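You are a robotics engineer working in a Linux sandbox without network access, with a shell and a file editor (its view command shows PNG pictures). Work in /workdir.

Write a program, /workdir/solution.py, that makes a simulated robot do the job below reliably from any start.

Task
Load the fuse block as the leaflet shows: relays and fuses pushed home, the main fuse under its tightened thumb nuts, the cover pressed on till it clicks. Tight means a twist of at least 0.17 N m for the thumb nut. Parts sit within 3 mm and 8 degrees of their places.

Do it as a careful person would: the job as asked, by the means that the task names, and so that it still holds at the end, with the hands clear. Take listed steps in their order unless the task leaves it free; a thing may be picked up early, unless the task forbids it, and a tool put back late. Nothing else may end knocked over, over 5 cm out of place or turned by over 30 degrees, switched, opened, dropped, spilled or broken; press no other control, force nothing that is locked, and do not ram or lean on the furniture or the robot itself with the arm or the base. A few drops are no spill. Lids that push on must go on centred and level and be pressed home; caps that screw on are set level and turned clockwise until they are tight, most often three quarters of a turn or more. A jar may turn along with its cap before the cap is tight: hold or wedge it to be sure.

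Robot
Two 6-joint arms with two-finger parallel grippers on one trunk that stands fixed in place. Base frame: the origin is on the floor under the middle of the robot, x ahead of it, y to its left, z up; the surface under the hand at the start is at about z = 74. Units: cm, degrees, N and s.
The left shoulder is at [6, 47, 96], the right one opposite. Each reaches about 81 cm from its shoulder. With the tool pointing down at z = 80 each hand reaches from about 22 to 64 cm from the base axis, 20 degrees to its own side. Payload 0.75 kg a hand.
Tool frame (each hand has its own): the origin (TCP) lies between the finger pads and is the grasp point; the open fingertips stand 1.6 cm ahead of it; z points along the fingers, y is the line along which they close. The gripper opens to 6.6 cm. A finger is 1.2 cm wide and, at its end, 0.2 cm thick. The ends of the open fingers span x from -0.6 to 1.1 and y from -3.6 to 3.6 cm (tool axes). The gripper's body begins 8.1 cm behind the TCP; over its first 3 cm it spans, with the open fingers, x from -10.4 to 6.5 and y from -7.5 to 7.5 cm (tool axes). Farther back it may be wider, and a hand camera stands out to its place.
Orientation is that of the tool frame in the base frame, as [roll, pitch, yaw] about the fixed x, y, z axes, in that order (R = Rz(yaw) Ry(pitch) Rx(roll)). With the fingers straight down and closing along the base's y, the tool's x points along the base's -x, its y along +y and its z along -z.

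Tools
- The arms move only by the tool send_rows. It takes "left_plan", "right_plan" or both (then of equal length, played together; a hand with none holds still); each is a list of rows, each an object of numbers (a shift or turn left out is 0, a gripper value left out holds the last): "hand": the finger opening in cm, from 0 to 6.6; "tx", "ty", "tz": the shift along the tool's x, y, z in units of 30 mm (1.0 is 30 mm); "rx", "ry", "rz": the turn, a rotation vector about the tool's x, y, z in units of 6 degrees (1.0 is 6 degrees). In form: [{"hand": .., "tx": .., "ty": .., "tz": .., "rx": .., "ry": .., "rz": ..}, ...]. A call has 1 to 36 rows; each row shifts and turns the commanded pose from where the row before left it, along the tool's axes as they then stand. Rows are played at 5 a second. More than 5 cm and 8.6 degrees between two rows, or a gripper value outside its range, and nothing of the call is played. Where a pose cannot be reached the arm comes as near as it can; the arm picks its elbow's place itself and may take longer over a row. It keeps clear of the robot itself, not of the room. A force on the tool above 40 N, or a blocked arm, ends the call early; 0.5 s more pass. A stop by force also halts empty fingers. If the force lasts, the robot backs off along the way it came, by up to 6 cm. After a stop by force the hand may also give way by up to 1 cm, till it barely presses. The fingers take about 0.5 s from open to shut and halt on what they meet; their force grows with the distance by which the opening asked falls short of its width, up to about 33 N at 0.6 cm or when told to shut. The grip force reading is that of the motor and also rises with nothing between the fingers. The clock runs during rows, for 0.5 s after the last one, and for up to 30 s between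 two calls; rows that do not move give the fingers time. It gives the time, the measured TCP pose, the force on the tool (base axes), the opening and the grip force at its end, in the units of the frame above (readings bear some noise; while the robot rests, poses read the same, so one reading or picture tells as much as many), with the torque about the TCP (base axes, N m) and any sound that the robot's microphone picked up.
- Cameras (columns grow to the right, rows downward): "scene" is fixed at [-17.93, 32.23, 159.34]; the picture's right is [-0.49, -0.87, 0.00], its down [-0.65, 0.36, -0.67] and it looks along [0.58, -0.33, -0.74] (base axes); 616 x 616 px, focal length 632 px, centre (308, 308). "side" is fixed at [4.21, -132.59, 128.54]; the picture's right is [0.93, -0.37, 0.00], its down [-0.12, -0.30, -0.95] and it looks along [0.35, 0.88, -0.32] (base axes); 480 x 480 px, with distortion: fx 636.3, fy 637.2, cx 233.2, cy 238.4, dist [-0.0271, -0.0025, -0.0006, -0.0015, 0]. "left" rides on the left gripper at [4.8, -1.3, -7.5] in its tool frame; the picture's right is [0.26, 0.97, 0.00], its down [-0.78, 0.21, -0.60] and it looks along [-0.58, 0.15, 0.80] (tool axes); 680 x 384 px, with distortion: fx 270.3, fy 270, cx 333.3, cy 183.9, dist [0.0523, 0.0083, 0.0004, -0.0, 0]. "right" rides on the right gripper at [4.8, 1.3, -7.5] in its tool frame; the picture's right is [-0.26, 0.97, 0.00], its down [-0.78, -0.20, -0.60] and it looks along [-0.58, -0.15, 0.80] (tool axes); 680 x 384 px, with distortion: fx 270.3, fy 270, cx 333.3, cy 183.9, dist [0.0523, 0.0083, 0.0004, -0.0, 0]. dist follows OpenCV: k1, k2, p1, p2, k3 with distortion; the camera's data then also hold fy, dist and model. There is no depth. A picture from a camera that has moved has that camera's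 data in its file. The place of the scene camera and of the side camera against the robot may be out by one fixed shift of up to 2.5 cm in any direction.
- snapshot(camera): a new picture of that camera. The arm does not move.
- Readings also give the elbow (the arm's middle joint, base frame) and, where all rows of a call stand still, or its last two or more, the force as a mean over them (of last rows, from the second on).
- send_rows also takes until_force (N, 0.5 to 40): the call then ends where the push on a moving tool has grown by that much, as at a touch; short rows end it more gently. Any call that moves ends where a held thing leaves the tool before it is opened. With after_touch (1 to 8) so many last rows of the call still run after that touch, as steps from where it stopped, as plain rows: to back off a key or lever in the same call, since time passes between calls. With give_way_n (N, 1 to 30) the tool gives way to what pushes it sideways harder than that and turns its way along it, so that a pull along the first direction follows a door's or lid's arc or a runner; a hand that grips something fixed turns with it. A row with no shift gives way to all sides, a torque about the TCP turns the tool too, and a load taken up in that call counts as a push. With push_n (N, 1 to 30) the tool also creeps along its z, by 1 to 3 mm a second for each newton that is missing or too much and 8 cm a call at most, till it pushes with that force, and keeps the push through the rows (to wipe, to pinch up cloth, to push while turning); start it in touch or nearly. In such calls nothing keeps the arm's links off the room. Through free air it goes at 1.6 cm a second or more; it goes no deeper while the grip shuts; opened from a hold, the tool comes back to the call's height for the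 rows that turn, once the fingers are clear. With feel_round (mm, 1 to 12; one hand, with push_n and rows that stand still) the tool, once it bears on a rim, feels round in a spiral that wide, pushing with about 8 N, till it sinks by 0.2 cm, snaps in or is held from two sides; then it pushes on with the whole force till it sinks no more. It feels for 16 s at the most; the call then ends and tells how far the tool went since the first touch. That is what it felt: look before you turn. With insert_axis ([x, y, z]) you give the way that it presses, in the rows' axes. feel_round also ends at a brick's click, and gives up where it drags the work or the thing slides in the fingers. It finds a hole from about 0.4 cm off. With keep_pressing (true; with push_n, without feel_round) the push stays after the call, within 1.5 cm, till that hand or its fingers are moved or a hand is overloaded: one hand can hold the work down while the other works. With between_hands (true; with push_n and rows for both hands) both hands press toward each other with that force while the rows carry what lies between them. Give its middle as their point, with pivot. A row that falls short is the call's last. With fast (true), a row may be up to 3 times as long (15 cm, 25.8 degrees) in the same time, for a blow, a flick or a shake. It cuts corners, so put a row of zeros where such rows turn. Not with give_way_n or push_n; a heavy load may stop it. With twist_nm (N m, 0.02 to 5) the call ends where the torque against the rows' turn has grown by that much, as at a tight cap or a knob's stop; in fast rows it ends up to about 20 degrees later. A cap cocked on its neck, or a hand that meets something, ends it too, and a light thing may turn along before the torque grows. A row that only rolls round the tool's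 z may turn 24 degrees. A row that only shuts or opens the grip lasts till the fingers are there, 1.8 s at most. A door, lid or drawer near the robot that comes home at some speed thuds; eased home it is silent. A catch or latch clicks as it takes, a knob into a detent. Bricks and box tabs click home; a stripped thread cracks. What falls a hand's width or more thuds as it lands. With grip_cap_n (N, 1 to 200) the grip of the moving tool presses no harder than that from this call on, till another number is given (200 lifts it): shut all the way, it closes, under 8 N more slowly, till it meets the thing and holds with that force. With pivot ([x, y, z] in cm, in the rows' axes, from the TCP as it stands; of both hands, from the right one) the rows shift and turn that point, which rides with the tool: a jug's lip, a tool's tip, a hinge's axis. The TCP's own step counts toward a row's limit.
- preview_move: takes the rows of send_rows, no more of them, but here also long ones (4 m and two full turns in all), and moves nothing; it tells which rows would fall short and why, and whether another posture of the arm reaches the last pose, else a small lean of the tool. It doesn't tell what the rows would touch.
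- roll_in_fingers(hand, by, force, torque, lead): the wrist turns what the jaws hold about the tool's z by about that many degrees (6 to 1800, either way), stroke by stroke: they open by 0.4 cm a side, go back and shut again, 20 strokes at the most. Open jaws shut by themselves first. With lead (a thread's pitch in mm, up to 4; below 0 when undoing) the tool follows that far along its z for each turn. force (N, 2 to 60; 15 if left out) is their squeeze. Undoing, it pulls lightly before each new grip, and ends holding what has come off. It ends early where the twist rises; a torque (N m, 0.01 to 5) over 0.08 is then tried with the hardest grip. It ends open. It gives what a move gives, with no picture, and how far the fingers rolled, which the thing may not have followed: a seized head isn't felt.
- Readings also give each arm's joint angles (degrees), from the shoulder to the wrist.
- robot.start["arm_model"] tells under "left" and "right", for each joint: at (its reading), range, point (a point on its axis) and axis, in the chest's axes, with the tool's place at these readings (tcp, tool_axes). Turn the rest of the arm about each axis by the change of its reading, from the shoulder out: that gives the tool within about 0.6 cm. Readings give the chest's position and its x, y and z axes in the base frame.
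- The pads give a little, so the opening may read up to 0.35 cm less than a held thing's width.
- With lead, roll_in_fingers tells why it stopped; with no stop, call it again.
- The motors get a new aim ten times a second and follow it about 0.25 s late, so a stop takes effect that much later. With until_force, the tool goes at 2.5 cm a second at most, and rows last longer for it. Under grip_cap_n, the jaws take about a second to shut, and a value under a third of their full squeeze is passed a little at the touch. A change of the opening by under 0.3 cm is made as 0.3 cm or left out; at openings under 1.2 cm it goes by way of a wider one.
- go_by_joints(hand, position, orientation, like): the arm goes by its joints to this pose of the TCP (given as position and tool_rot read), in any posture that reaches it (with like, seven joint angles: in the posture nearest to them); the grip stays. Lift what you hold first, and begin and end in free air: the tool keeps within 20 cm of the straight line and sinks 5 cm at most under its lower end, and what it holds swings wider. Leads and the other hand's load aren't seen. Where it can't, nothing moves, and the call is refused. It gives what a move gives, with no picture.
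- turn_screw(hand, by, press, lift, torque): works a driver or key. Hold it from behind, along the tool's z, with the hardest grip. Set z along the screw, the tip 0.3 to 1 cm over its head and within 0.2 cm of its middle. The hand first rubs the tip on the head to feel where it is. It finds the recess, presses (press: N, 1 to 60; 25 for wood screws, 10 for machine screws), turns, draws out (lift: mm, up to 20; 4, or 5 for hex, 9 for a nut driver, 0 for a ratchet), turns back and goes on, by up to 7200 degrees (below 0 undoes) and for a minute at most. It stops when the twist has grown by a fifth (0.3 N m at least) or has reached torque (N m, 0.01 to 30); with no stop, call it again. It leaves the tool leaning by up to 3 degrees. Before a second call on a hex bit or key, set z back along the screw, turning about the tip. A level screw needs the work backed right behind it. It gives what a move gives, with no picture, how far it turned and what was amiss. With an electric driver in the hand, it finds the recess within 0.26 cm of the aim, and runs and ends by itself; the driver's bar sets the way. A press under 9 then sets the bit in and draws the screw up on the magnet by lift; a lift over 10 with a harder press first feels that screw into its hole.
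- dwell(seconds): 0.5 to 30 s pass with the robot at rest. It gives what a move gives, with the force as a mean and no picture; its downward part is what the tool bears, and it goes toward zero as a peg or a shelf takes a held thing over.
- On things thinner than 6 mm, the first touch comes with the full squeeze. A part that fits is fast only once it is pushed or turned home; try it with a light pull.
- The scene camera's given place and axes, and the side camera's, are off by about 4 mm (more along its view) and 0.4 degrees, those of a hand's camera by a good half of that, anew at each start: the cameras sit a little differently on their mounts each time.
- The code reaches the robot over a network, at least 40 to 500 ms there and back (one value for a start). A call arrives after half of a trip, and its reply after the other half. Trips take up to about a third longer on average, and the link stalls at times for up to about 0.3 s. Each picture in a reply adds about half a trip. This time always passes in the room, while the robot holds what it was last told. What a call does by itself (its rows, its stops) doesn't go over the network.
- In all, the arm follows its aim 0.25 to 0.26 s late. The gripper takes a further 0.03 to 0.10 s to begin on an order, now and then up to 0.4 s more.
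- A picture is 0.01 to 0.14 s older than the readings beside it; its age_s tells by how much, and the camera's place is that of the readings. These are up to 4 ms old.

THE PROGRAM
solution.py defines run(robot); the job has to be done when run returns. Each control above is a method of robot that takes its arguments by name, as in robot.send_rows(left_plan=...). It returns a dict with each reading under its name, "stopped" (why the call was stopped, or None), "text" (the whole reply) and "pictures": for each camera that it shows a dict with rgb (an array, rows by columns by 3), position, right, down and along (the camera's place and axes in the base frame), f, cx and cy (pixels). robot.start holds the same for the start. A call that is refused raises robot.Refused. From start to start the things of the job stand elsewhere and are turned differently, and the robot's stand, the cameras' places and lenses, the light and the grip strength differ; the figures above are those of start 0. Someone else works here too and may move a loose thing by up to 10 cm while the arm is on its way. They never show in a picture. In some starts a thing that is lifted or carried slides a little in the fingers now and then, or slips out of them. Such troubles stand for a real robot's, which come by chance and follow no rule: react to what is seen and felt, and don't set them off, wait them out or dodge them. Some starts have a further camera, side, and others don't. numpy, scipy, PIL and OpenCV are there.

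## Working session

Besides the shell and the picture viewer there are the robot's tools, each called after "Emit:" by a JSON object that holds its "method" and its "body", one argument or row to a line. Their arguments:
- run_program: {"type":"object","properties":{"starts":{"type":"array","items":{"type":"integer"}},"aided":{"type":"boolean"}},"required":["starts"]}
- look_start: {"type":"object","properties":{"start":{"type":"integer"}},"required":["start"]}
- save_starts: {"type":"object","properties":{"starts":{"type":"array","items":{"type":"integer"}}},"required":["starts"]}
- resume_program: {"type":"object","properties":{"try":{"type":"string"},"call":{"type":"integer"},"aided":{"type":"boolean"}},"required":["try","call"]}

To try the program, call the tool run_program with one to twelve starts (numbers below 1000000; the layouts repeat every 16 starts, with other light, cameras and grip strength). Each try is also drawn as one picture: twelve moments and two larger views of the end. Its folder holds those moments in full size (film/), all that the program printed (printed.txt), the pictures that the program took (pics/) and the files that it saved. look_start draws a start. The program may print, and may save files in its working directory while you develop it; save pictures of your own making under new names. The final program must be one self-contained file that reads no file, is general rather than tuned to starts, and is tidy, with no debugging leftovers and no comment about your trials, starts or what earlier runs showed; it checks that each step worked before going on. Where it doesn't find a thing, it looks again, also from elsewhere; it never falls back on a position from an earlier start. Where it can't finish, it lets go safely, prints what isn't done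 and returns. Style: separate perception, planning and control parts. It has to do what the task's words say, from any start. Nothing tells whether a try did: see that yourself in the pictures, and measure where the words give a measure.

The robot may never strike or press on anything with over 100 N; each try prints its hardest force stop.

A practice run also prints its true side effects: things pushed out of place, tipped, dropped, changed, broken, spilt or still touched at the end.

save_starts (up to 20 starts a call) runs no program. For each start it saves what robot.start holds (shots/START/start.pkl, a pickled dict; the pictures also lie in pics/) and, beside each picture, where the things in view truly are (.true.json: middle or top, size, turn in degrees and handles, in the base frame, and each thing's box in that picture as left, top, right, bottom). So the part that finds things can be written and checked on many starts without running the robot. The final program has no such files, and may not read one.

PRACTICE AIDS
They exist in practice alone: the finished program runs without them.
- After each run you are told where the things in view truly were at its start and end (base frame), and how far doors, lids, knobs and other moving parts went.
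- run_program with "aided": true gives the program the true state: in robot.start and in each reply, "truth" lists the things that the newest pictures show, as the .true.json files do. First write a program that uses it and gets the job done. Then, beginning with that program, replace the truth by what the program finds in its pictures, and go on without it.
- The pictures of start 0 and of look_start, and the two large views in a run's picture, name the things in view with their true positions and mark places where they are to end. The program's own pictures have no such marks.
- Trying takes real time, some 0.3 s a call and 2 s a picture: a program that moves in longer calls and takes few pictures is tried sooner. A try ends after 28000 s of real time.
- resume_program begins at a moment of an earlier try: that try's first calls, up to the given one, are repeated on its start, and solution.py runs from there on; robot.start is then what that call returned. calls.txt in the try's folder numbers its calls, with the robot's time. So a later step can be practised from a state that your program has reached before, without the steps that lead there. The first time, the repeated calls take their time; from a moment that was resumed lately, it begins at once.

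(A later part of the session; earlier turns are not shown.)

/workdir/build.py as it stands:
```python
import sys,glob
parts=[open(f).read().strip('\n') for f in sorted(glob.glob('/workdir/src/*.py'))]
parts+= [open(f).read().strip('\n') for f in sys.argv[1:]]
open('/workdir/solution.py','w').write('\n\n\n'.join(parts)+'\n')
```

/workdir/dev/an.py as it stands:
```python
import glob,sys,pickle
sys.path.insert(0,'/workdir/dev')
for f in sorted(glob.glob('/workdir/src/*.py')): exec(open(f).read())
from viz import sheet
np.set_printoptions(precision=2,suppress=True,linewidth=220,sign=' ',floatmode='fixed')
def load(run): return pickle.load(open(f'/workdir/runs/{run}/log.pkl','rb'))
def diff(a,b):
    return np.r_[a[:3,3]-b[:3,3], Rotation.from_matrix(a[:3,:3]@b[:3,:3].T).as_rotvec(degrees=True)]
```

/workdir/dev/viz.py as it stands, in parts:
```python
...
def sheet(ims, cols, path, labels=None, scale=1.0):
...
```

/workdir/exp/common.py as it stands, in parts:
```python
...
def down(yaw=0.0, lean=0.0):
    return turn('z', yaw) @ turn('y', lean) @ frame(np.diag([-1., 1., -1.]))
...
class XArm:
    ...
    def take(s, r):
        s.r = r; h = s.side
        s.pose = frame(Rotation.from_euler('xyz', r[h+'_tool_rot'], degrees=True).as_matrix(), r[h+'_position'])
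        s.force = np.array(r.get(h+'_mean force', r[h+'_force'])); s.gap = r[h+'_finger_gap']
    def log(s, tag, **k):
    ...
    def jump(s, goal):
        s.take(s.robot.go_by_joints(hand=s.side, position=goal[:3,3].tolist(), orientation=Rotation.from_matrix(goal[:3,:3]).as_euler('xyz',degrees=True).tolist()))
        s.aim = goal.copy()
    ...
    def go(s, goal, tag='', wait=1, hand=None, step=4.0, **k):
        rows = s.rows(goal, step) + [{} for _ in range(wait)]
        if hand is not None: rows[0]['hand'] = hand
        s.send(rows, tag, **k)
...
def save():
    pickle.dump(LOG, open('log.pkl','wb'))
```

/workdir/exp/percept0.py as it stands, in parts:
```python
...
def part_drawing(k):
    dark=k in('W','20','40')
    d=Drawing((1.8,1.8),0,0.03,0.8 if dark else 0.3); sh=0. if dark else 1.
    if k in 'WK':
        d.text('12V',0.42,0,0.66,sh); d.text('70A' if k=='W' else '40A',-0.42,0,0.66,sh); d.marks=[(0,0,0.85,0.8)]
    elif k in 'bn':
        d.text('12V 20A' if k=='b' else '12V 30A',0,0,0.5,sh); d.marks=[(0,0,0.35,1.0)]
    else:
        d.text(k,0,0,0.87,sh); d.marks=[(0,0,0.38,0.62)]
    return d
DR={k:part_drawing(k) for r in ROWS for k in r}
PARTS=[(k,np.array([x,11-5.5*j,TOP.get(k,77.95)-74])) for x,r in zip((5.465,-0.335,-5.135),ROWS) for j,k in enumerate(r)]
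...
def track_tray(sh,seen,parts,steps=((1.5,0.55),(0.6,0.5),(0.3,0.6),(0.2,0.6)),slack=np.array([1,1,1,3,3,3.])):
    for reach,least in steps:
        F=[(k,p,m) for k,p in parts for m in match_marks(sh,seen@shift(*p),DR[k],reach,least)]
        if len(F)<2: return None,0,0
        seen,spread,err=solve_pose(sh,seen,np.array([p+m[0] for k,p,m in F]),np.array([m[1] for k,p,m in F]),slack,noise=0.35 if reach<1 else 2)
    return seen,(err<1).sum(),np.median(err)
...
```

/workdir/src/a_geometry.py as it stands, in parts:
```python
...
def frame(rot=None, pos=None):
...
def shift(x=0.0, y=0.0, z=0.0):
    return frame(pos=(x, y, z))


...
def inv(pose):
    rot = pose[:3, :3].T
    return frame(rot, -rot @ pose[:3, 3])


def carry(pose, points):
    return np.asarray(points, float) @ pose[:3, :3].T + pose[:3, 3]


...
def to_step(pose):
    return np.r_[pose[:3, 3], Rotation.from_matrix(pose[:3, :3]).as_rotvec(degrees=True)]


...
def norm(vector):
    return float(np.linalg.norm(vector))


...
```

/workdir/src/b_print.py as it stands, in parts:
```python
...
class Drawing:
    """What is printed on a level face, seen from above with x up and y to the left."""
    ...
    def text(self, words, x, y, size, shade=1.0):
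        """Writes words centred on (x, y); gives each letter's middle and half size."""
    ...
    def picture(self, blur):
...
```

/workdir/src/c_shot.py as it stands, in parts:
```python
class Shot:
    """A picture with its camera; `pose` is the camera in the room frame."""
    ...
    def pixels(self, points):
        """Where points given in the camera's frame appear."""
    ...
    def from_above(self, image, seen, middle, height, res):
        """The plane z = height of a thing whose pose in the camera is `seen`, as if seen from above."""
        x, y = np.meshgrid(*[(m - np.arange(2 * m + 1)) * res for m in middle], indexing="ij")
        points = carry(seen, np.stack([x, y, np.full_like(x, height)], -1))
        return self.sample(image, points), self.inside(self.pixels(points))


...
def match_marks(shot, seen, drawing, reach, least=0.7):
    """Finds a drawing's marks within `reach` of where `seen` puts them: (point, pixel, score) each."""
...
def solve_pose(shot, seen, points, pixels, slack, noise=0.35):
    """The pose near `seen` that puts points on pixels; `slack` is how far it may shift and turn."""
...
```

Emit:
{"method": "run_program", "body": {
  "starts": [0,4,6],
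  "aided": true
}}

```text
start 0: the program ran to its end; ended at 148 s after 108 calls; force stops 0; side effects: none; picture: runs/009_start0/film.png
truly, at the start (base frame, cm): main fuse middle [53.6, -22.5, 74.7], turned -109.0 degrees; large relay middle [47.0, 34.6, 76.5], turned 91.0 degrees; large relay middle [47.0, 40.1, 76.5], turned 91.0 degrees; large relay middle [47.1, 29.1, 76.5], turned 91.0 degrees; small relay middle [47.1, 23.6, 76.5], turned 91.0 degrees; small relay middle [41.4, 18.0, 76.5], turned 91.0 degrees; small relay middle [41.3, 23.5, 76.5], turned 91.0 degrees; small relay middle [47.2, 18.1, 76.5], turned 91.0 degrees; maxi fuse middle [36.5, 29.0, 76.2], turned 91.0 degrees; maxi fuse middle [41.2, 34.5, 76.2], turned 91.0 degrees; maxi fuse middle [36.4, 40.0, 76.2], turned 91.0 degrees; maxi fuse middle [36.6, 18.0, 76.2], turned 91.0 degrees; maxi fuse middle [36.4, 34.5, 76.2], turned 91.0 degrees; maxi fuse middle [41.2, 40.0, 76.2], turned 91.0 degrees; maxi fuse middle [36.5, 23.5, 76.2], turned 91.0 degrees; maxi fuse middle [41.3, 29.0, 76.2], turned 91.0 degrees
truly, at the end (base frame, cm): main fuse middle [53.6, -22.5, 74.7], turned -109.0 degrees; large relay middle [47.0, 34.6, 76.5], turned 91.0 degrees; large relay middle [47.0, 40.1, 76.5], turned 91.0 degrees; large relay middle [47.1, 29.1, 76.5], turned 91.0 degrees; small relay middle [47.1, 23.6, 76.5], turned 91.0 degrees; small relay middle [41.4, 18.0, 76.5], turned 91.0 degrees; small relay middle [41.3, 23.5, 76.5], turned 91.0 degrees; small relay middle [47.2, 18.1, 76.5], turned 91.0 degrees; maxi fuse middle [36.5, 29.0, 76.2], turned 91.0 degrees; maxi fuse middle [41.2, 34.5, 76.2], turned 91.0 degrees; maxi fuse middle [36.4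, 40.0, 76.2], turned 91.0 degrees; maxi fuse middle [36.6, 18.0, 76.2], turned 91.0 degrees; maxi fuse middle [36.4, 34.5, 76.2], turned 91.0 degrees; maxi fuse middle [41.2, 40.0, 76.2], turned 91.0 degrees; maxi fuse middle [36.5, 23.5, 76.2], turned 91.0 degrees; maxi fuse middle [41.3, 29.0, 76.2], turned 91.0 degrees

start 4: the program ran to its end; ended at 166 s after 108 calls; force stops 0; side effects: none; picture: runs/009_start4/film.png
truly, at the start (base frame, cm): main fuse middle [48.2, -24.9, 74.7], turned -63.0 degrees; large relay middle [55.8, 31.8, 76.5], turned 81.0 degrees; large relay middle [56.7, 37.2, 76.5], turned 81.0 degrees; large relay middle [54.9, 26.4, 76.5], turned 81.0 degrees; small relay middle [54.1, 20.9, 76.5], turned 81.0 degrees; small relay middle [47.5, 16.4, 76.5], turned 81.0 degrees; small relay middle [48.3, 21.8, 76.5], turned 81.0 degrees; small relay middle [53.2, 15.5, 76.5], turned 81.0 degrees; maxi fuse middle [44.5, 28.0, 76.2], turned 81.0 degrees; maxi fuse middle [50.1, 32.7, 76.2], turned 81.0 degrees; maxi fuse middle [46.2, 38.9, 76.2], turned 81.0 degrees; maxi fuse middle [42.7, 17.2, 76.2], turned 81.0 degrees; maxi fuse middle [45.3, 33.5, 76.2], turned 81.0 degrees; maxi fuse middle [51.0, 38.1, 76.2], turned 81.0 degrees; maxi fuse middle [43.6, 22.6, 76.2], turned 81.0 degrees; maxi fuse middle [49.2, 27.3, 76.2], turned 81.0 degrees
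truly, at the end (base frame, cm): main fuse middle [48.2, -24.9, 74.7], turned -63.0 degrees; large relay middle [55.8, 31.8, 76.5], turned 81.0 degrees; large relay middle [56.7, 37.2, 76.5], turned 81.0 degrees; large relay middle [54.9, 26.4, 76.5], turned 81.0 degrees; small relay middle [54.1, 20.9, 76.5], turned 81.0 degrees; small relay middle [47.5, 16.4, 76.5], turned 81.0 degrees; small relay middle [48.3, 21.8, 76.5], turned 81.0 degrees; small relay middle [53.2, 15.5, 76.5], turned 81.0 degrees; maxi fuse middle [44.5, 28.0, 76.2], turned 81.0 degrees; maxi fuse middle [50.1, 32.7, 76.2], turned 81.0 degrees; maxi fuse middle [46.2, 38.9, 76.2], turned 81.0 degrees; maxi fuse middle [42.7, 17.2, 76.2], turned 81.0 degrees; maxi fuse middle [45.3, 33.5, 76.2], turned 81.0 degrees; maxi fuse middle [51.0, 38.1, 76.2], turned 81.0 degrees; maxi fuse middle [43.6, 22.6, 76.2], turned 81.0 degrees; maxi fuse middle [49.2, 27.3, 76.2], turned 81.0 degrees

start 6: the program ran to its end; ended at 123 s after 108 calls; force stops 0; side effects: none; picture: runs/009_start6/film.png
truly, at the start (base frame, cm): main fuse middle [31.5, -12.6, 74.7], turned -75.0 degrees; large relay middle [49.3, 31.1, 76.5], turned 69.0 degrees; large relay middle [51.2, 36.3, 76.5], turned 69.0 degrees; large relay middle [47.3, 26.0, 76.5], turned 69.0 degrees; small relay middle [45.3, 20.9, 76.5], turned 69.0 degrees; small relay middle [37.9, 17.8, 76.5], turned 69.0 degrees; small relay middle [39.9, 23.0, 76.5], turned 69.0 degrees; small relay middle [43.3, 15.7, 76.5], turned 69.0 degrees; maxi fuse middle [37.4, 29.8, 76.2], turned 69.0 degrees; maxi fuse middle [43.8, 33.2, 76.2], turned 69.0 degrees; maxi fuse middle [41.3, 40.1, 76.2], turned 69.0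 degrees; maxi fuse middle [33.4, 19.6, 76.2], turned 69.0 degrees; maxi fuse middle [39.4, 35.0, 76.2], turned 69.0 degrees; maxi fuse middle [45.8, 38.4, 76.2], turned 69.0 degrees; maxi fuse middle [35.4, 24.7, 76.2], turned 69.0 degrees; maxi fuse middle [41.9, 28.1, 76.2], turned 69.0 degrees
truly, at the end (base frame, cm): main fuse middle [31.5, -12.6, 74.7], turned -75.0 degrees; large relay middle [49.3, 31.1, 76.5], turned 69.0 degrees; large relay middle [51.2, 36.3, 76.5], turned 69.0 degrees; large relay middle [47.3, 26.0, 76.5], turned 69.0 degrees; small relay middle [45.3, 20.9, 76.5], turned 69.0 degrees; small relay middle [37.9, 17.8, 76.5], turned 69.0 degrees; small relay middle [39.9, 23.0, 76.5], turned 69.0 degrees; small relay middle [43.3, 15.7, 76.5], turned 69.0 degrees; maxi fuse middle [37.4, 29.8, 76.2], turned 69.0 degrees; maxi fuse middle [43.8, 33.2, 76.2], turned 69.0 degrees; maxi fuse middle [41.3, 40.1, 76.2], turned 69.0 degrees; maxi fuse middle [33.4, 19.6, 76.2], turned 69.0 degrees; maxi fuse middle [39.4, 35.0, 76.2], turned 69.0 degrees; maxi fuse middle [45.8, 38.4, 76.2], turned 69.0 degrees; maxi fuse middle [35.4, 24.7, 76.2], turned 69.0 degrees; maxi fuse middle [41.9, 28.1, 76.2], turned 69.0 degrees
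```

```bash
cd /workdir; cat > dev/tex.py <<'E'
exec(open('/workdir/dev/an.py').read())
exec(open('/workdir/exp/common.py').read()); exec(open('/workdir/exp/percept0.py').read())
acc={k:[] for k in DR}
for s in (0,4,6):
    for l in load(f'009_start{s}'):
        if 'idx' not in l: continue
        sh=Shot(l['pic']); k,p=PARTS[l['idx']]
        seen,n,e=track_tray(sh,inv(sh.pose)@l['T'],PARTS,steps=((0.3,0.6),(0.2,0.6)))
        if seen is None or n<5: continue
        seen=seen@shift(*p)
        m=match_marks(sh,seen,DR[k],0.3,0.5)
        if not m: continue
        seen,_,_=solve_pose(sh,seen,np.array([m[0][0]]),np.array([m[0][1]]),np.array([1,1,.001,.01,.01,.01]),noise=0.05)
        v,_=sh.from_above(sh.rgb,seen,np.array([180,180]),0,0.01)
        acc[k].append((v.astype(np.float32),inv(seen)[:3,3]))
pickle.dump(acc,open('/tmp/acc.pkl','wb'))
ims=[]
for k,a in acc.items():
    im=np.mean([v for v,_ in a],0); im=(255*(im/255)**.7).astype(np.uint8).copy()
    print(k,len(a),np.mean([c for _,c in a],0))
    hx,hy=(140,140) if k in 'WK' else (80,115) if k in 'bn' else (45,146)
    for sx in(-1,1):
        for sy in (-1,1): cv2.drawMarker(im,(180+sy*hy,180+sx*hx),(255,0,255),cv2.MARKER_CROSS,24,1)
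    ims.append(im)
sheet(ims,3,'/tmp/a.png',None,1.2)
E
python3 dev/tex.py
```

```text
W 0 nan
numpy/_core/fromnumeric.py:3860: RuntimeWarning: Mean of empty slice.
  return _methods._mean(a, axis=axis, dtype=dtype,
numpy/_core/_methods.py:144: RuntimeWarning: invalid value encountered in scalar divide
  ret = ret.dtype.type(ret / rcount)
/workdir/dev/tex.py:19: RuntimeWarning: invalid value encountered in cast
  im=np.mean([v for v,_ in a],0); im=(255*(im/255)**.7).astype(np.uint8).copy()
Traceback (most recent call last):
  File "/workdir/dev/tex.py", line 23, in <module>
    for sy in (-1,1): cv2.drawMarker(im,(180+sy*hy,180+sx*hx),(255,0,255),cv2.MARKER_CROSS,24,1)
                      ~~~~~~~~~~~~~~^^^^^^^^^^^^^^^^^^^^^^^^^^^^^^^^^^^^^^^^^^^^^^^^^^^^^^^^^^^^
cv2.error: OpenCV(4.12.0) :-1: error: (-5:Bad argument) in function 'drawMarker'
> Overload resolution failed:
>  - img is not a numpy array, neither a scalar
>  - Expected Ptr<cv::UMat> for argument 'img'
```

View /tmp/a.png

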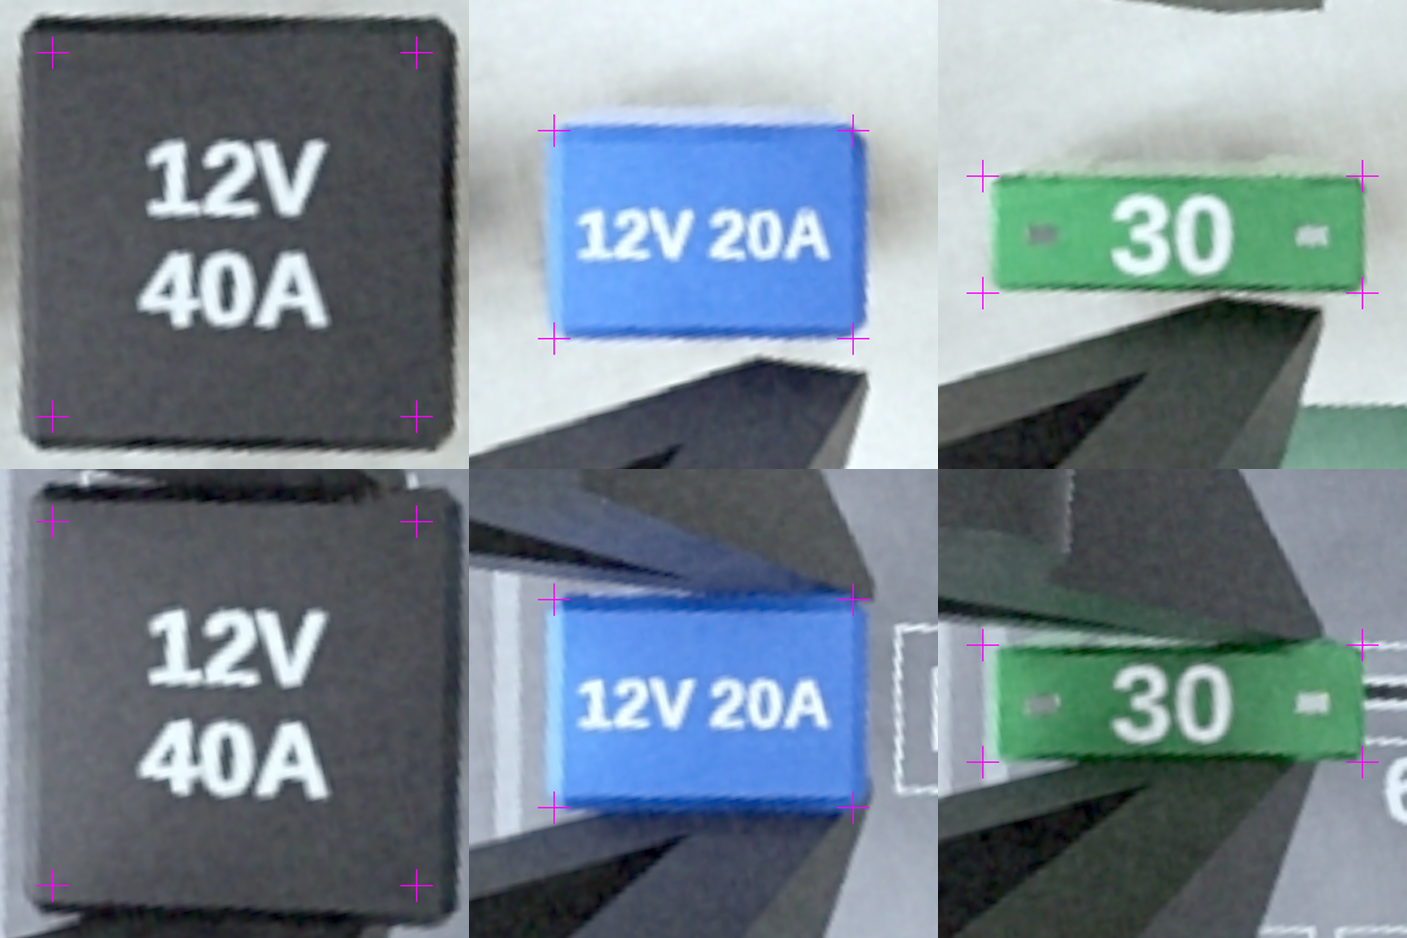

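```bash
cd /workdir; sed -i "s/d.text('12V',0.42,0,0.66,sh); d.text('70A' if k=='W' else '40A',-0.42,0,0.66,sh)/d.text('12V',0.365,0,0.62,sh); d.text('70A' if k=='W' else '40A',-0.365,0,0.62,sh)/; s/'12V 30A',0,0,0.5,sh)/'12V 30A',0,0,0.47,sh)/" exp/percept0.py
cat >> dev/tex.py <<'E'
from scipy.optimize import minimize
for k,a in acc.items():
    im=np.mean([v for v,_ in a],0); g=im.mean(2); dark=k in('W','20','40')
    def model(p):
        d=Drawing((1.8,1.8),0,0.01,0.); 
        if k in 'WK':
            d.text('12V',p[0]+p[3],p[1],p[2]); d.text('70A' if k=='W' else '40A',p[0]-p[3],p[1]+p[4],p[2])
        elif k in 'bn': d.text('12V 20A' if k=='b' else '12V 30A',p[0],p[1],p[2])
        else: d.text(k,p[0],p[1],p[2])
        return d.picture(0.03)
    hx,hy=(80,80) if k in 'WK' else (35,102) if k in 'bn' else (38,60)
    win=(slice(180-hx,181+hx),slice(180-hy,181+hy))
    f=lambda p:-abs(np.corrcoef(model(p)[win].ravel(),g[win].ravel())[0,1])
    p0=np.array([0,0,0.62,0.365,0] if k in 'WK' else [0,0,.47] if k in 'bn' else [0,0,.87])
    r=minimize(f,p0,method='Nelder-Mead',options=dict(initial_simplex=np.vstack([p0,p0+0.02*np.eye(len(p0))]),xatol=1e-3,fatol=1e-4))
    # outline from the colour profile
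    def edges(prof,h):
        gr=np.linalg.norm(np.gradient(prof,axis=0),axis=1); out=[]
        for s in(-1,1):
            c=180+s*h; w=gr[c-16:c+17]; i=w.argmax(); w2=np.clip(w-0.5*w[i],0,None)*(abs(np.arange(33)-i)<6)
            out.append((180-(c-16+(w2*np.arange(33)).sum()/w2.sum()))/100)
        return np.round(out,3),round(np.mean(out),3)
    HX,HY=(140,140) if k in 'WK' else (80,115) if k in 'bn' else (45,146)
    print(k,round(r.fun,3),np.round(r.x,3).tolist(),'x',edges(im[:,180-HY+25:180+HY-25].mean(1),HX),'y',edges(im[180-HX+20:180+HX-20].mean(0),HY))
E
python3 dev/tex.py
```

```text
W 0 nan
numpy/_core/fromnumeric.py:3860: RuntimeWarning: Mean of empty slice.
  return _methods._mean(a, axis=axis, dtype=dtype,
numpy/_core/_methods.py:144: RuntimeWarning: invalid value encountered in scalar divide
  ret = ret.dtype.type(ret / rcount)
/workdir/dev/tex.py:19: RuntimeWarning: invalid value encountered in cast
  im=np.mean([v for v,_ in a],0); im=(255*(im/255)**.7).astype(np.uint8).copy()
Traceback (most recent call last):
  File "/workdir/dev/tex.py", line 23, in <module>
    for sy in (-1,1): cv2.drawMarker(im,(180+sy*hy,180+sx*hx),(255,0,255),cv2.MARKER_CROSS,24,1)
                      ~~~~~~~~~~~~~~^^^^^^^^^^^^^^^^^^^^^^^^^^^^^^^^^^^^^^^^^^^^^^^^^^^^^^^^^^^^
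cv2.error: OpenCV(4.12.0) :-1: error: (-5:Bad argument) in function 'drawMarker'
> Overload resolution failed:
>  - img is not a numpy array, neither a scalar
>  - Expected Ptr<cv::UMat> for argument 'img'
```

```bash
cd /workdir; sed -i "s/if seen is None or n<5: continue/print(s,k,n,end='; ')\n        if seen is None or n<3: continue/" dev/tex.py; python3 dev/tex.py 2>&1 | tail -22
```

```text
numpy/_core/fromnumeric.py:3860: RuntimeWarning: Mean of empty slice.
  return _methods._mean(a, axis=axis, dtype=dtype,
numpy/_core/_methods.py:144: RuntimeWarning: invalid value encountered in scalar divide
  ret = ret.dtype.type(ret / rcount)
/workdir/dev/tex.py:20: RuntimeWarning: invalid value encountered in cast
  im=np.mean([v for v,_ in a],0); im=(255*(im/255)**.7).astype(np.uint8).copy()
0 W 0; 0 K 5; 0 K 5; 0 b 5; 0 b 3; 0 n 3; 0 n 7; 0 60 4; 0 60 5; 0 50 0; 0 20 0; 0 20 0; 0 30 0; 0 30 0; 0 40 0; 4 W 0; 4 K 6; 4 K 5; 4 b 5; 4 b 3; 4 n 6; 4 n 5; 4 60 6; 4 60 5; 4 50 3; 4 20 0; 4 20 0; 4 30 3; 4 30 2; 4 40 0; 6 W 3; 6 K 5; 6 K 5; 6 b 5; 6 b 3; 6 n 6; 6 n 5; 6 60 4; 6 60 5; 6 50 3; 6 20 0; 6 20 2; 6 30 2; 6 30 0; 6 40 0; W 1 [-0.58  0.42 11.58]
K 6 [  0.31   0.22  11.86]
b 6 [  0.33   0.06  11.51]
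50 2 [-0.01  0.12 11.47]
60 6 [  0.24   0.11  11.60]
n 6 [  0.23   0.05  12.36]
20 0 nan
Traceback (most recent call last):
  File "/workdir/dev/tex.py", line 24, in <module>
    for sy in (-1,1): cv2.drawMarker(im,(180+sy*hy,180+sx*hx),(255,0,255),cv2.MARKER_CROSS,24,1)
                      ~~~~~~~~~~~~~~^^^^^^^^^^^^^^^^^^^^^^^^^^^^^^^^^^^^^^^^^^^^^^^^^^^^^^^^^^^^
cv2.error: OpenCV(4.12.0) :-1: error: (-5:Bad argument) in function 'drawMarker'
> Overload resolution failed:
>  - img is not a numpy array, neither a scalar
>  - Expected Ptr<cv::UMat> for argument 'img'
```

```bash
cd /workdir; sed -i "s/print(s,k,n,end='; ')/pass/; s/^ims=\[\]/ims=[]; acc={k:a for k,a in acc.items() if a}/" dev/tex.py; python3 dev/tex.py 2>&1 | tail -22
```

```text
W 1 [-0.58  0.42 11.58]
K 6 [  0.31   0.22  11.86]
b 6 [  0.33   0.06  11.51]
50 2 [-0.01  0.12 11.47]
60 6 [  0.24   0.11  11.60]
n 6 [  0.23   0.05  12.36]
30 1 [ 1.16 -0.12 12.04]
W -0.946 [0.0, 0.007, 0.637, 0.348, -0.011] x (array([ 1.36, -1.42]), np.float64(-0.027)) y (array([ 1.38, -1.30]), np.float64(0.041))
K -0.981 [0.001, 0.005, 0.64, 0.347, -0.007] x (array([ 1.36, -1.39]), np.float64(-0.013)) y (array([ 1.36, -1.40]), np.float64(-0.016))
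b -0.971 [-0.0, 0.002, 0.459] x (array([ 0.75, -0.77]), np.float64(-0.007)) y (array([ 1.11, -1.15]), np.float64(-0.02))
50 -0.983 [0.001, -0.001, 0.871] x (array([ 0.44, -0.46]), np.float64(-0.01)) y (array([ 1.41, -1.48]), np.float64(-0.035))
60 -0.98 [-0.001, -0.001, 0.867] x (array([ 0.44, -0.45]), np.float64(-0.005)) y (array([ 1.41, -1.48]), np.float64(-0.036))
n -0.975 [-0.002, 0.0, 0.461] x (array([ 0.76, -0.77]), np.float64(-0.008)) y (array([ 1.11, -1.16]), np.float64(-0.022))
30 -0.981 [0.0, -0.002, 0.856] x (array([ 0.45, -0.45]), np.float64(-0.0)) y (array([ 1.40, -1.48]), np.float64(-0.042))
```

View /tmp/a.png

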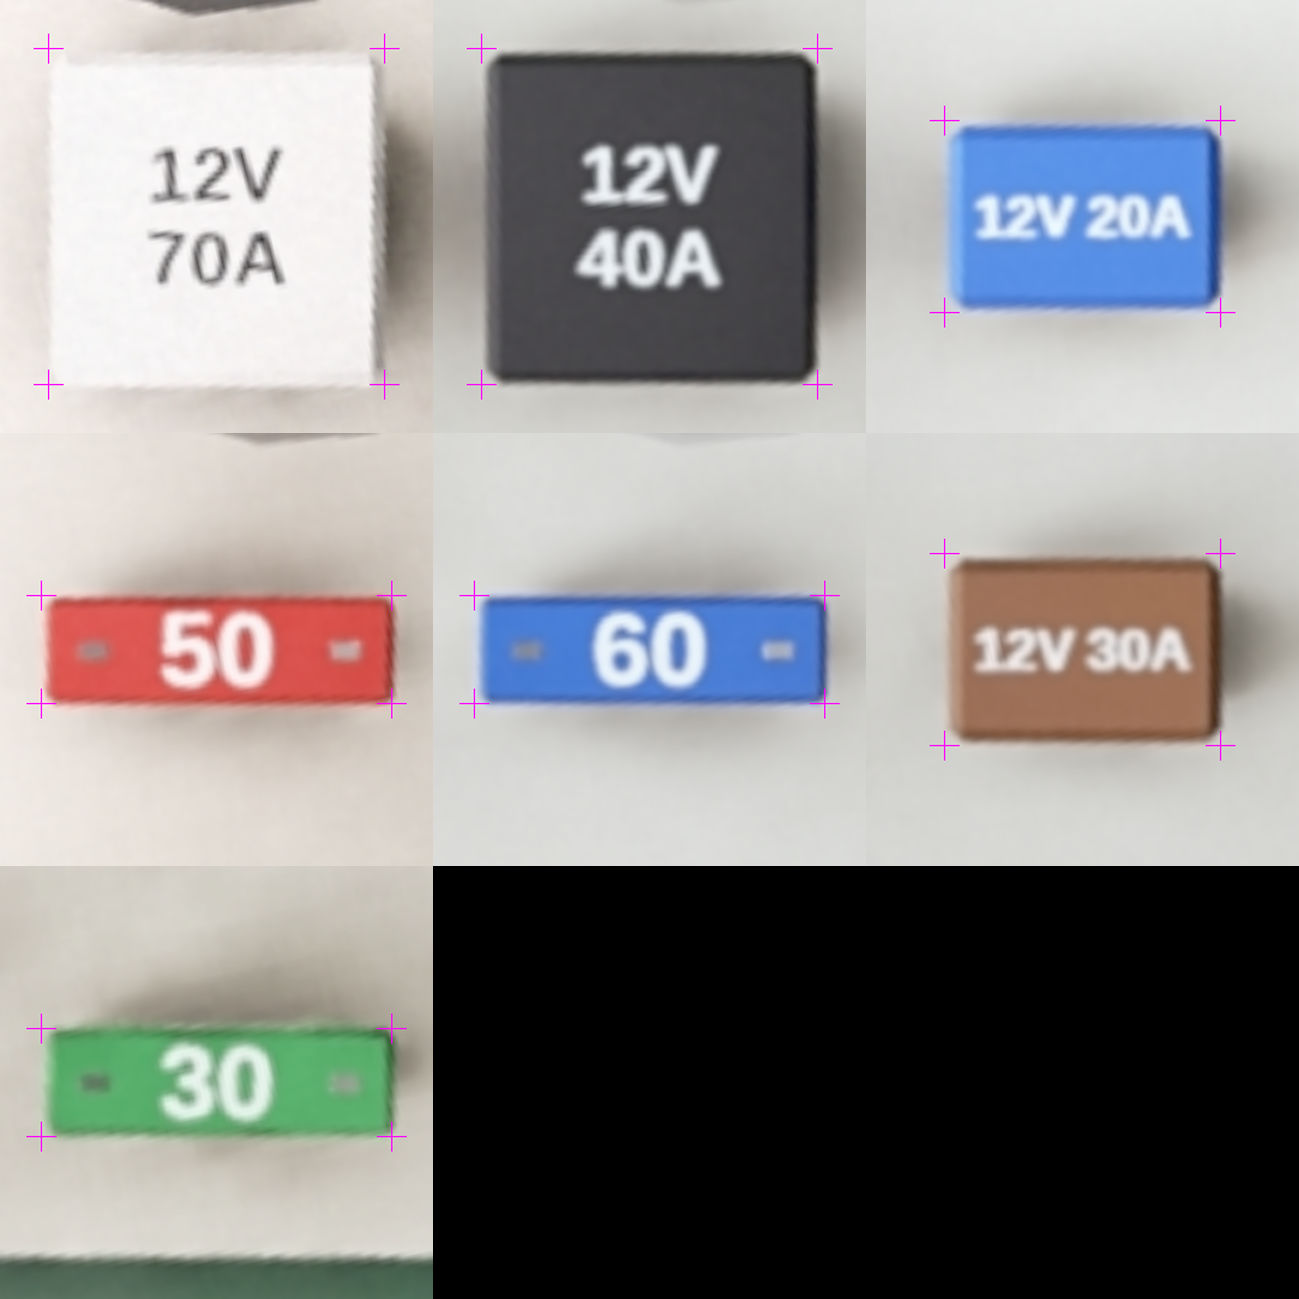

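```bash
cd /workdir; cat > exp/e4.py <<'E'
def run(robot):
    L, R = XArm(robot,'left'), XArm(robot,'right')
    R.jump(shift(28,-42,102) @ down()); L.jump(shift(28,42,102) @ down())
    L.go(shift(45,28,96) @ down(90,30))
    for name,d,n,step,wait,k in (('2mm',.2,40,1,1,{}),('.5mm',.05,40,1,1,{}),('2mm/4',.2,30,.05,0,{}),('2mm uf',.2,30,1,1,dict(until_force=30)),('2mm gw',.2,30,1,1,dict(give_way_n=30)),('1cm',1,10,1,1,{})):
        L.go(shift(45,0,100) @ down(90,33)); L.go(shift(45,0,96) @ down(90,33),step=0.5)
        for i in range(n): L.go(shift(z=-d) @ L.aim,name,step=step*1.001,wait=wait,**k)
    save()
E
python3 build.py exp/common.py exp/e4.py
```

```text
(no output)
```

Emit:
{"method": "run_program", "body": {
  "starts": [6]
}}

```text
start 6: the program ran to its end; ended at 226 s after 195 calls; force stops 0; side effects: none; picture: runs/010_start6/film.png
truly, at the start (base frame, cm): main fuse middle [31.5, -12.6, 74.7], turned -75.0 degrees; large relay middle [49.3, 31.1, 76.5], turned 69.0 degrees; large relay middle [51.2, 36.3, 76.5], turned 69.0 degrees; large relay middle [47.3, 26.0, 76.5], turned 69.0 degrees; small relay middle [45.3, 20.9, 76.5], turned 69.0 degrees; small relay middle [37.9, 17.8, 76.5], turned 69.0 degrees; small relay middle [39.9, 23.0, 76.5], turned 69.0 degrees; small relay middle [43.3, 15.7, 76.5], turned 69.0 degrees; maxi fuse middle [37.4, 29.8, 76.2], turned 69.0 degrees; maxi fuse middle [43.8, 33.2, 76.2], turned 69.0 degrees; maxi fuse middle [41.3, 40.1, 76.2], turned 69.0 degrees; maxi fuse middle [33.4, 19.6, 76.2], turned 69.0 degrees; maxi fuse middle [39.4, 35.0, 76.2], turned 69.0 degrees; maxi fuse middle [45.8, 38.4, 76.2], turned 69.0 degrees; maxi fuse middle [35.4, 24.7, 76.2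], turned 69.0 degrees; maxi fuse middle [41.9, 28.1, 76.2], turned 69.0 degrees
truly, at the end (base frame, cm): main fuse middle [31.5, -12.6, 74.7], turned -75.0 degrees; large relay middle [49.3, 31.1, 76.5], turned 69.0 degrees; large relay middle [51.2, 36.3, 76.5], turned 69.0 degrees; large relay middle [47.3, 26.0, 76.5], turned 69.0 degrees; small relay middle [45.3, 20.9, 76.5], turned 69.0 degrees; small relay middle [37.9, 17.8, 76.5], turned 69.0 degrees; small relay middle [39.9, 23.0, 76.5], turned 69.0 degrees; small relay middle [43.3, 15.7, 76.5], turned 69.0 degrees; maxi fuse middle [37.4, 29.8, 76.2], turned 69.0 degrees; maxi fuse middle [43.8, 33.2, 76.2], turned 69.0 degrees; maxi fuse middle [41.3, 40.1, 76.2], turned 69.0 degrees; maxi fuse middle [33.4, 19.6, 76.2], turned 69.0 degrees; maxi fuse middle [39.4, 35.0, 76.2], turned 69.0 degrees; maxi fuse middle [45.8, 38.4, 76.2], turned 69.0 degrees; maxi fuse middle [35.4, 24.7, 76.2], turned 69.0 degrees; maxi fuse middle [41.9, 28.1, 76.2], turned 69.0 degrees
```

```bash
cd /workdir; cat > /tmp/a1.py <<'E'
exec(open('/workdir/dev/an.py').read())
L=load(sorted(glob.glob('runs/*'))[-1][5:])
for t in ('2mm','.5mm','2mm/4','2mm uf','2mm gw','1cm'):
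    D=np.array([diff(l['pose'],l['aim']) for l in L if l['tag']==t])
    print(t)
    for j in range(3): print(' '.join(f'{int(round(v*100)):4d}' for v in D[:,j]))
E
python3 /tmp/a1.py
```

```text
2mm
   6    6    5    4   -1   -5    1    7   10    6    3   -2    1   -2   -3   -6   -9   -7    0    2   -1   -1   -4   -8   -4   -9  -11  -12   -9   -9   -8   -3   -9  -11  -15  -10  -12  -15  -13  -10
  25   19   17   21   20   24   19   16   12   13   16   21   18   17   18   21   23   19   14   14   15   14   14   19   18   21   23   22   19   18   16   12   18   21   23   18   17   19   18   15
 -60  -50  -49  -63  -56  -57  -58  -69  -56  -54  -62  -68  -57  -56  -54  -50  -52  -69  -73  -60  -53  -58  -61  -65  -64  -58  -61  -64  -56  -62  -52  -65  -73  -75  -81  -71  -70  -67  -71  -70
.5mm
 -18  -18  -16  -15  -15  -15  -11   -9   -7   -6   -6  -14  -14  -14  -14  -14  -13  -14  -14  -11  -12  -11  -11  -12  -12  -10   -7   -6   -5   -6   -7   -5   -5  -11   -8   -8   -7  -13  -13  -24
  20   21   19   19   18   18   12   11   13   12   12   18   18   18   18   17   19   19   19   19   19   19   17   15   16   14   13   13   11   11   12   12   12   15   14   14   14   22   21   27
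-125 -121 -116 -112 -107 -103  -99  -95  -98  -95  -93 -107 -103 -100  -96  -92 -102 -100  -97  -92  -89  -85  -81  -85  -83  -79  -79  -78  -76  -79  -77  -83  -80  -85  -82  -80  -77  -99  -96 -112
2mm/4
 -11  -10  -12  -16  -19  -18  -11  -15  -24  -21  -26  -21  -26  -19  -24  -28  -21  -29  -32  -27  -30  -27  -22  -34  -28  -28  -23  -18  -21  -20
  18   20   19   24   29   27   23   26   35   32   38   34   37   33   37   41   33   43   46   41   46   50   43   54   54   61   59   57   55   59
-137 -143 -128 -131 -140 -119 -100 -106 -128 -108 -112  -93 -102  -80  -71  -78  -65  -73  -71  -66  -67  -76  -67  -87  -70  -71  -68  -68  -58  -62
2mm uf
 -12  -18  -20  -18  -20  -17  -21  -16  -23  -19  -17  -16  -21  -19  -16  -21  -19  -21  -15  -16  -15  -15  -13  -22  -22  -19  -22  -17  -23  -20
  52   57   58   56   60   58   62   59   63   64   58   60   66   63   60   65   62   62   60   61   60   58   58   66   67   65   66   63   67   63
-115 -118 -112  -96  -94  -93  -94  -75  -84  -71  -59  -56  -70  -59  -65  -79  -65  -66  -62  -70  -60  -60  -56  -73  -63  -61  -68  -58  -71  -58
2mm gw
   0    0   -4   -6   -6   -6   -7   -5   -4   -7   -7   -7   -4   -3   -2   -1   -2   -4   -4   -4   -6   -5   -6   -5   -9  -12   -5  -11   -8  -11
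  49   49   56   53   55   55   55   57   55   57   54   56   53   52   51   46   47   50   51   50   52   48   51   53   54   54   54   54   54   51
-118 -103 -112 -102 -105  -97  -89  -79  -71  -64  -68  -64  -56  -53  -53  -47  -55  -53  -52  -50  -54  -55  -56  -52  -55  -74  -64  -63  -66  -62
1cm
   9    4    3    2    0   -8   -7  -14  -18   -9
  39   43   43   41   46   50   49   54   57   46
 -73  -51  -66  -60  -58  -61  -51  -56  -69  -59
```

```bash
cd /workdir; cat > dev/fing.py <<'E'
exec(open('/workdir/dev/an.py').read())
from scipy.optimize import least_squares
data=[]
for run in ('009_start0','009_start4','009_start6','006_start0','006_start6'):
    for l in load(run):
        if l['tag']!='finger': continue
        h=l.get('side') or l['cam']; g=l['r'][h+'_finger_gap']
        if g<2.5: continue
        tool=frame(Rotation.from_euler('xyz',l['r'][h+'_tool_rot'],degrees=True).as_matrix(),l['r'][h+'_position'])
        sh=Shot(l['pic']); data.append((run[-1]+h,g,sh,inv(tool)@sh.pose))
keys=sorted({d[0] for d in data})
def curves(p,g):
    xb,zb,xc,xd,yd,y0=p
    out=[]
    for s in(-1,1):
        for a,b in (((-.6,0,1.6),(xb,0,zb)),((xb,0,zb),(xc,0,-2)),((-.6,.15,1.6),(xd,yd,-0.5))):
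            a,b=[np.array([v[0],s*(v[1]+g/2+y0),v[2]]) for v in(a,b)]
            t=np.linspace(.2,.8,8)[:,None]; out.append((a+(b-a)*t,np.tile(b-a,(8,1))))
    return np.vstack([o[0] for o in out]),np.vstack([o[1] for o in out])
def edges(sh,seen,P,D,reach):
    u=sh.pixels(carry(seen,P)); d=sh.pixels(carry(seen,P+0.01*D))-u; n=d[:,::-1]*[1,-1]/np.linalg.norm(d,axis=1)[:,None]; t=n[:,::-1]*[1,-1]
    s=np.arange(-reach,reach+.01,.5); prof=0
    im=np.sqrt(sh.rgb.astype(np.float32))
    for k in(-1,0,1):
        w=(u[:,None]+k*t[:,None]+s[None,:,None]*n[:,None]).astype(np.float32); prof=prof+cv2.remap(im,w[...,0],w[...,1],cv2.INTER_LINEAR)/3
    gr=np.linalg.norm(np.gradient(cv2.GaussianBlur(prof,(7,1),1.5),axis=1),axis=2); i=gr.argmax(1)
    return u+s[i][:,None]*n,n,gr.max(1)
p=np.array([0.6,1.6,1.5,-1.2,1.2,0]); off={k:np.zeros(3) for k in keys}
for reach in (16,12,8,5,3,3):
    E=[edges(sh,inv(shift(*off[k])@m),*curves(p,g),reach) for k,g,sh,m in data]
    def res(x):
        r=[x[6:]/0.3]
        for (k,g,sh,m),(u,n,w) in zip(data,E):
            o=x[6:].reshape(-1,3)[keys.index(k)]
            r.append((((sh.pixels(carry(inv(shift(*o)@m),curves(x[:6],g)[0]))-u)*n).sum(1))*(w>0.3))
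        return np.concatenate(r)
    s=least_squares(res,np.r_[p,np.ravel([off[k] for k in keys])],loss='cauchy',f_scale=reach/6)
    p=s.x[:6]; off=dict(zip(keys,s.x[6:].reshape(-1,3)))
    print(reach,np.round(p,3).tolist(),np.median(abs(s.fun)))
for k in keys: print(k,off[k])
ims=[]
for k,g,sh,m in data:
    if g<6: continue
    im=cv2.resize((255*(sh.rgb[60:300,140:540]/255)**.6).astype(np.uint8),None,fx=1,fy=1)
    for u in sh.pixels(carry(inv(shift(*off[k])@m),curves(p,g)[0])): cv2.circle(im,tuple(np.round(u-[140,60]).astype(int)),1,(255,0,255),-1)
    ims.append(im)
sheet(ims[::2][:9],3,'/tmp/a.png',None,1.0)
print(np.mean([to_step(m) for k,g,sh,m in data if 'left' in k],0))
E
python3 dev/fing.py
```

```text
16 [0.677, 2.285, 1.659, -2.207, 1.284, -0.062] 1.8675504542333174
12 [0.777, 2.155, 1.993, -1.749, 0.696, -0.076] 1.6019858759305483
8 [0.662, 2.441, 2.007, -1.079, 0.205, -0.029] 1.0744727174715196
5 [0.634, 2.311, 1.937, -1.136, 0.246, -0.025] 0.8747321222565256
3 [0.627, 2.213, 1.908, -1.094, 0.23, -0.024] 0.5753403965991426
3 [0.628, 2.132, 1.885, -1.07, 0.22, -0.022] 0.5239802590301694
0left [-0.22  0.24  0.21]
0right [-0.28 -0.04  0.54]
4left [-0.13 -0.32  0.09]
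4right [ 0.18 -0.14  0.62]
6left [-0.28 -0.09  0.41]
6right [-0.49 -0.04  0.67]
[  4.78  -1.16  -7.47 -31.15 -23.99  72.50]
```

View /tmp/a.png

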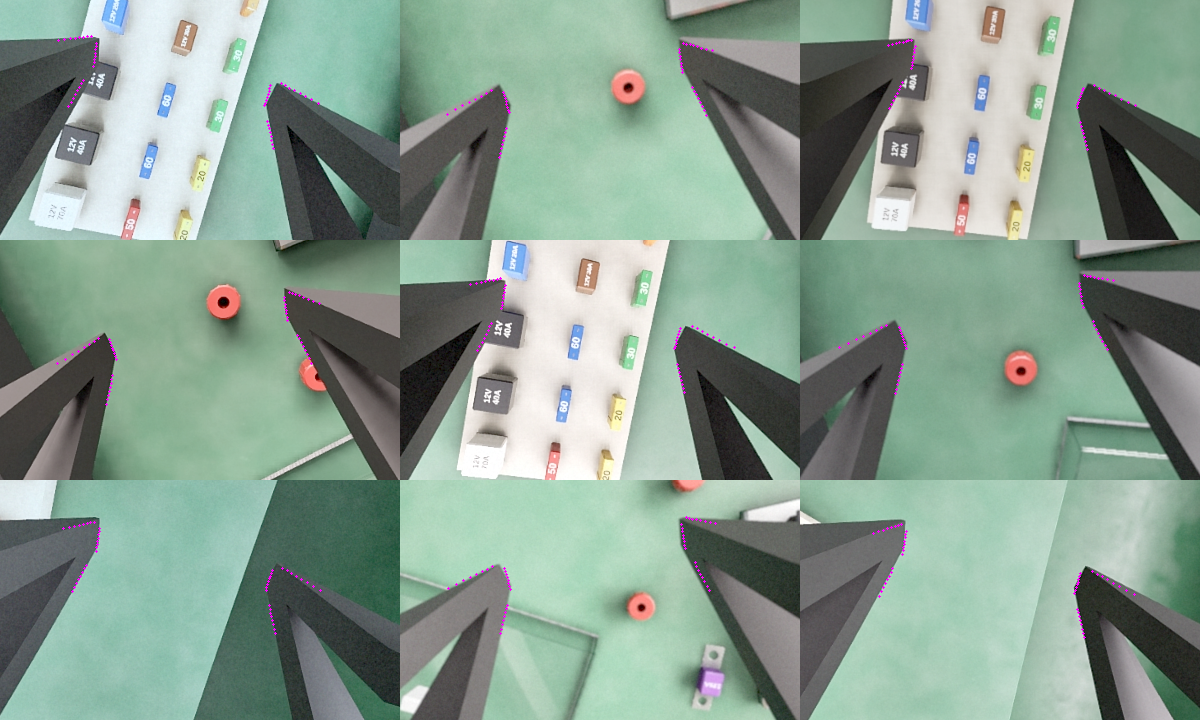

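```bash
cd /workdir; python3 - <<'E'
s=open('dev/fing.py').read()
s=s.replace(s[s.index('def curves'):s.index('def edges')],'''def curves(p,g):
    A,B=p[:3],p[3:6]; C=(p[6],p[7],-1.5); D0=(p[8],p[9],1.6); D=(p[10],p[11],-0.5)
    out=[]
    for s in(-1,1):
        for a,b in ((A,B),(B,C),(D0,D)):
            a,b=[np.array([v[0],s*(v[1]+g/2),v[2]]) for v in(a,b)]
            t=np.linspace(.2,.8,8)[:,None]; out.append((a+(b-a)*t,np.tile(b-a,(8,1))))
    return np.vstack([o[0] for o in out]),np.vstack([o[1] for o in out])
''')
s=s.replace("p=np.array([0.6,1.6,1.5,-1.2,1.2,0]); off={k:np.zeros(3) for k in keys}",'''
k,g,sh,m=[d for d in data if d[0]=='0left'][0]
obs={'A':[(6.6,-1,239.3,98.3),(6.6,1,417,143.7),(4.5,-1,270.3,106.3),(4.5,1,391.7,137),(3,-1,291.3,112.3),(3,1,372.3,132)],'B':[(6.6,-1,238.3,124.3),(6.6,1,406.3,165),(4.5,-1,267.7,131.7),(4.5,1,381.7,159.3),(3,-1,288,138),(3,1,364,153.5)]}
pr=lambda v,g,s,o:sh.pixels(carry(inv(shift(0,o,0)@m),[v[0],s*(v[1]+g/2),v[2]]))
r=least_squares(lambda x:np.concatenate([pr(x[3*i:3*i+3],g,s,x[6])-(u,v) for i,n in enumerate('AB') for g,s,u,v in obs[n]]),[-.6,0,1.6,.6,0,1.6,0]); print(r.x,abs(r.fun).max())
A,B,oy=r.x[:3],r.x[3:6],r.x[6]
def line(a,z,pts):
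    def f(x):
        o=[]
        for s,u,v in pts:
            p0,p1=pr(a,6.6,s,oy),pr((x[0],x[1],z),6.6,s,oy); d=(p1-p0)/norm(p1-p0); o.append(d[0]*(v-p0[1])-d[1]*(u-p0[0]))
        return o
    return least_squares(f,[a[0],a[1]+.3]).x
C=line(B,-1.5,[(-1,92,378),(1,447,383)]); D=line(A+[0,.1,0],-.5,[(-1,0,103),(1,545,222)])
p=np.r_[A,B,C,A[0],A[1]+.1,D]; print(p); off={k:np.zeros(3) for k in keys}; p0=p.copy()
''').replace('x[6:]/0.3','x[12:]/0.2,(x[:12]-p0)/1.').replace('x[6:].reshape(-1,3)[','x[12:].reshape(-1,3)[').replace('curves(x[:6]','curves(x[:12]').replace('p=s.x[:6]','p=s.x[:12]').replace('s.x[6:]','s.x[12:]')
open('dev/fing.py','w').write(s)
E
python3 dev/fing.py
```

```text
[ 0.79  0.02  1.76 -0.15 -0.02  1.66  0.10] 1.1159766729848002
[ 0.79  0.02  1.76 -0.15 -0.02  1.66 -1.51  0.41  0.79  0.12 -2.70 12.58]
16 [0.908, 0.004, 1.959, -0.134, -0.003, 1.884, -1.438, 0.392, 5.462, -14.171, -5.952, 24.21] 1.279451165378298
12 [0.734, -0.003, 1.56, -0.102, -0.007, 1.557, -1.277, 0.34, 0.784, -1.014, -2.217, 13.7] 0.8299509979225799
8 [0.747, 0.002, 1.754, -0.093, -0.01, 1.695, -1.305, 0.35, 0.844, -0.527, -1.85, 12.264] 0.7702735009402707
5 [0.713, 0.003, 1.857, -0.055, -0.014, 1.798, -1.292, 0.34, 2.543, -6.448, -1.872, 12.45] 0.43239909663102094
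3 [0.903, -0.01, 1.747, -0.016, -0.012, 1.725, -1.199, 0.321, 3.447, -9.444, -1.945, 12.551] 0.17980094512368078
3 [0.796, -0.01, 1.627, 0.002, -0.015, 1.597, -1.152, 0.313, 2.81, -7.228, -1.978, 12.609] 0.08719984468490827
0left [ 0.01  0.24 -0.20]
0right [-0.04 -0.04  0.09]
4left [ 0.19 -0.32 -0.15]
4right [ 0.43 -0.14  0.28]
6left [-0.03 -0.09  0.06]
6right [-0.04  0.10 -0.00]
[  4.78  -1.16  -7.47 -31.15 -23.99  72.50]
```

```bash
cd /workdir; python3 - <<'E'
s=open('dev/fing.py').read()
s=s.replace("A,B=p[:3],p[3:6]; C=(p[6],p[7],-1.5); D0=(p[8],p[9],1.6); D=(p[10],p[11],-0.5)","A,B=(p[0],p[1],1.6),(p[3],p[4],1.6); C=(p[6],p[7],-1.0); D0=(p[0],p[9],1.6); D=(p[10],p[11],0.0)")
s=s.replace("p=np.r_[A,B,C,A[0],A[1]+.1,D];","p=np.r_[.8,0,0,0,0,0,-.95,.26,0,.1,1.0,1.1];")
s=s.replace("for reach in (16,12,8,5,3,3):","for reach in (12,10,8,6,5,3,3,3):")
open('dev/fing.py','w').write(s)
E
python3 dev/fing.py
```

```text
[ 0.79  0.02  1.76 -0.15 -0.02  1.66  0.10] 1.1159766729848002
[ 0.80  0.00  0.00  0.00  0.00  0.00 -0.95  0.26  0.00  0.10  1.00  1.10]
12 [0.896, -0.017, 0.0, -0.107, -0.009, 0.0, -1.11, 0.294, 0.0, -0.017, 1.044, 1.18] 1.205862529524687
10 [0.908, -0.003, -0.0, -0.091, -0.004, 0.0, -1.085, 0.295, 0.0, -0.117, 1.009, 1.229] 1.0874693391136518
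8 [0.869, -0.006, 0.0, -0.077, -0.006, 0.0, -1.059, 0.285, 0.0, 0.03, 1.111, 0.928] 1.0084840761915441
6 [0.855, -0.008, 0.0, -0.063, -0.009, -0.0, -1.031, 0.269, 0.0, 0.075, 1.118, 0.911] 0.9422074097761189
5 [0.838, -0.002, -0.0, -0.061, -0.005, -0.0, -1.023, 0.267, -0.0, 0.1, 1.116, 0.901] 0.7158979715221901
3 [0.836, -0.011, -0.0, -0.051, -0.012, -0.0, -0.981, 0.246, -0.0, 0.102, 1.125, 0.885] 0.4118462947345555
3 [0.862, -0.011, 0.0, -0.043, -0.007, 0.0, -1.017, 0.271, -0.0, 0.044, 1.145, 0.864] 0.4064503083026373
3 [0.846, -0.007, 0.0, -0.051, -0.009, 0.0, -1.004, 0.258, -0.0, 0.057, 1.113, 0.929] 0.44357254484359154
0left [-0.00  0.24 -0.18]
0right [ 0.01  0.02 -0.04]
4left [ 0.06 -0.32 -0.22]
4right [ 0.40 -0.14  0.28]
6left [-0.04 -0.09  0.05]
6right [-0.24  0.15  0.23]
[  4.78  -1.16  -7.47 -31.15 -23.99  72.50]
```

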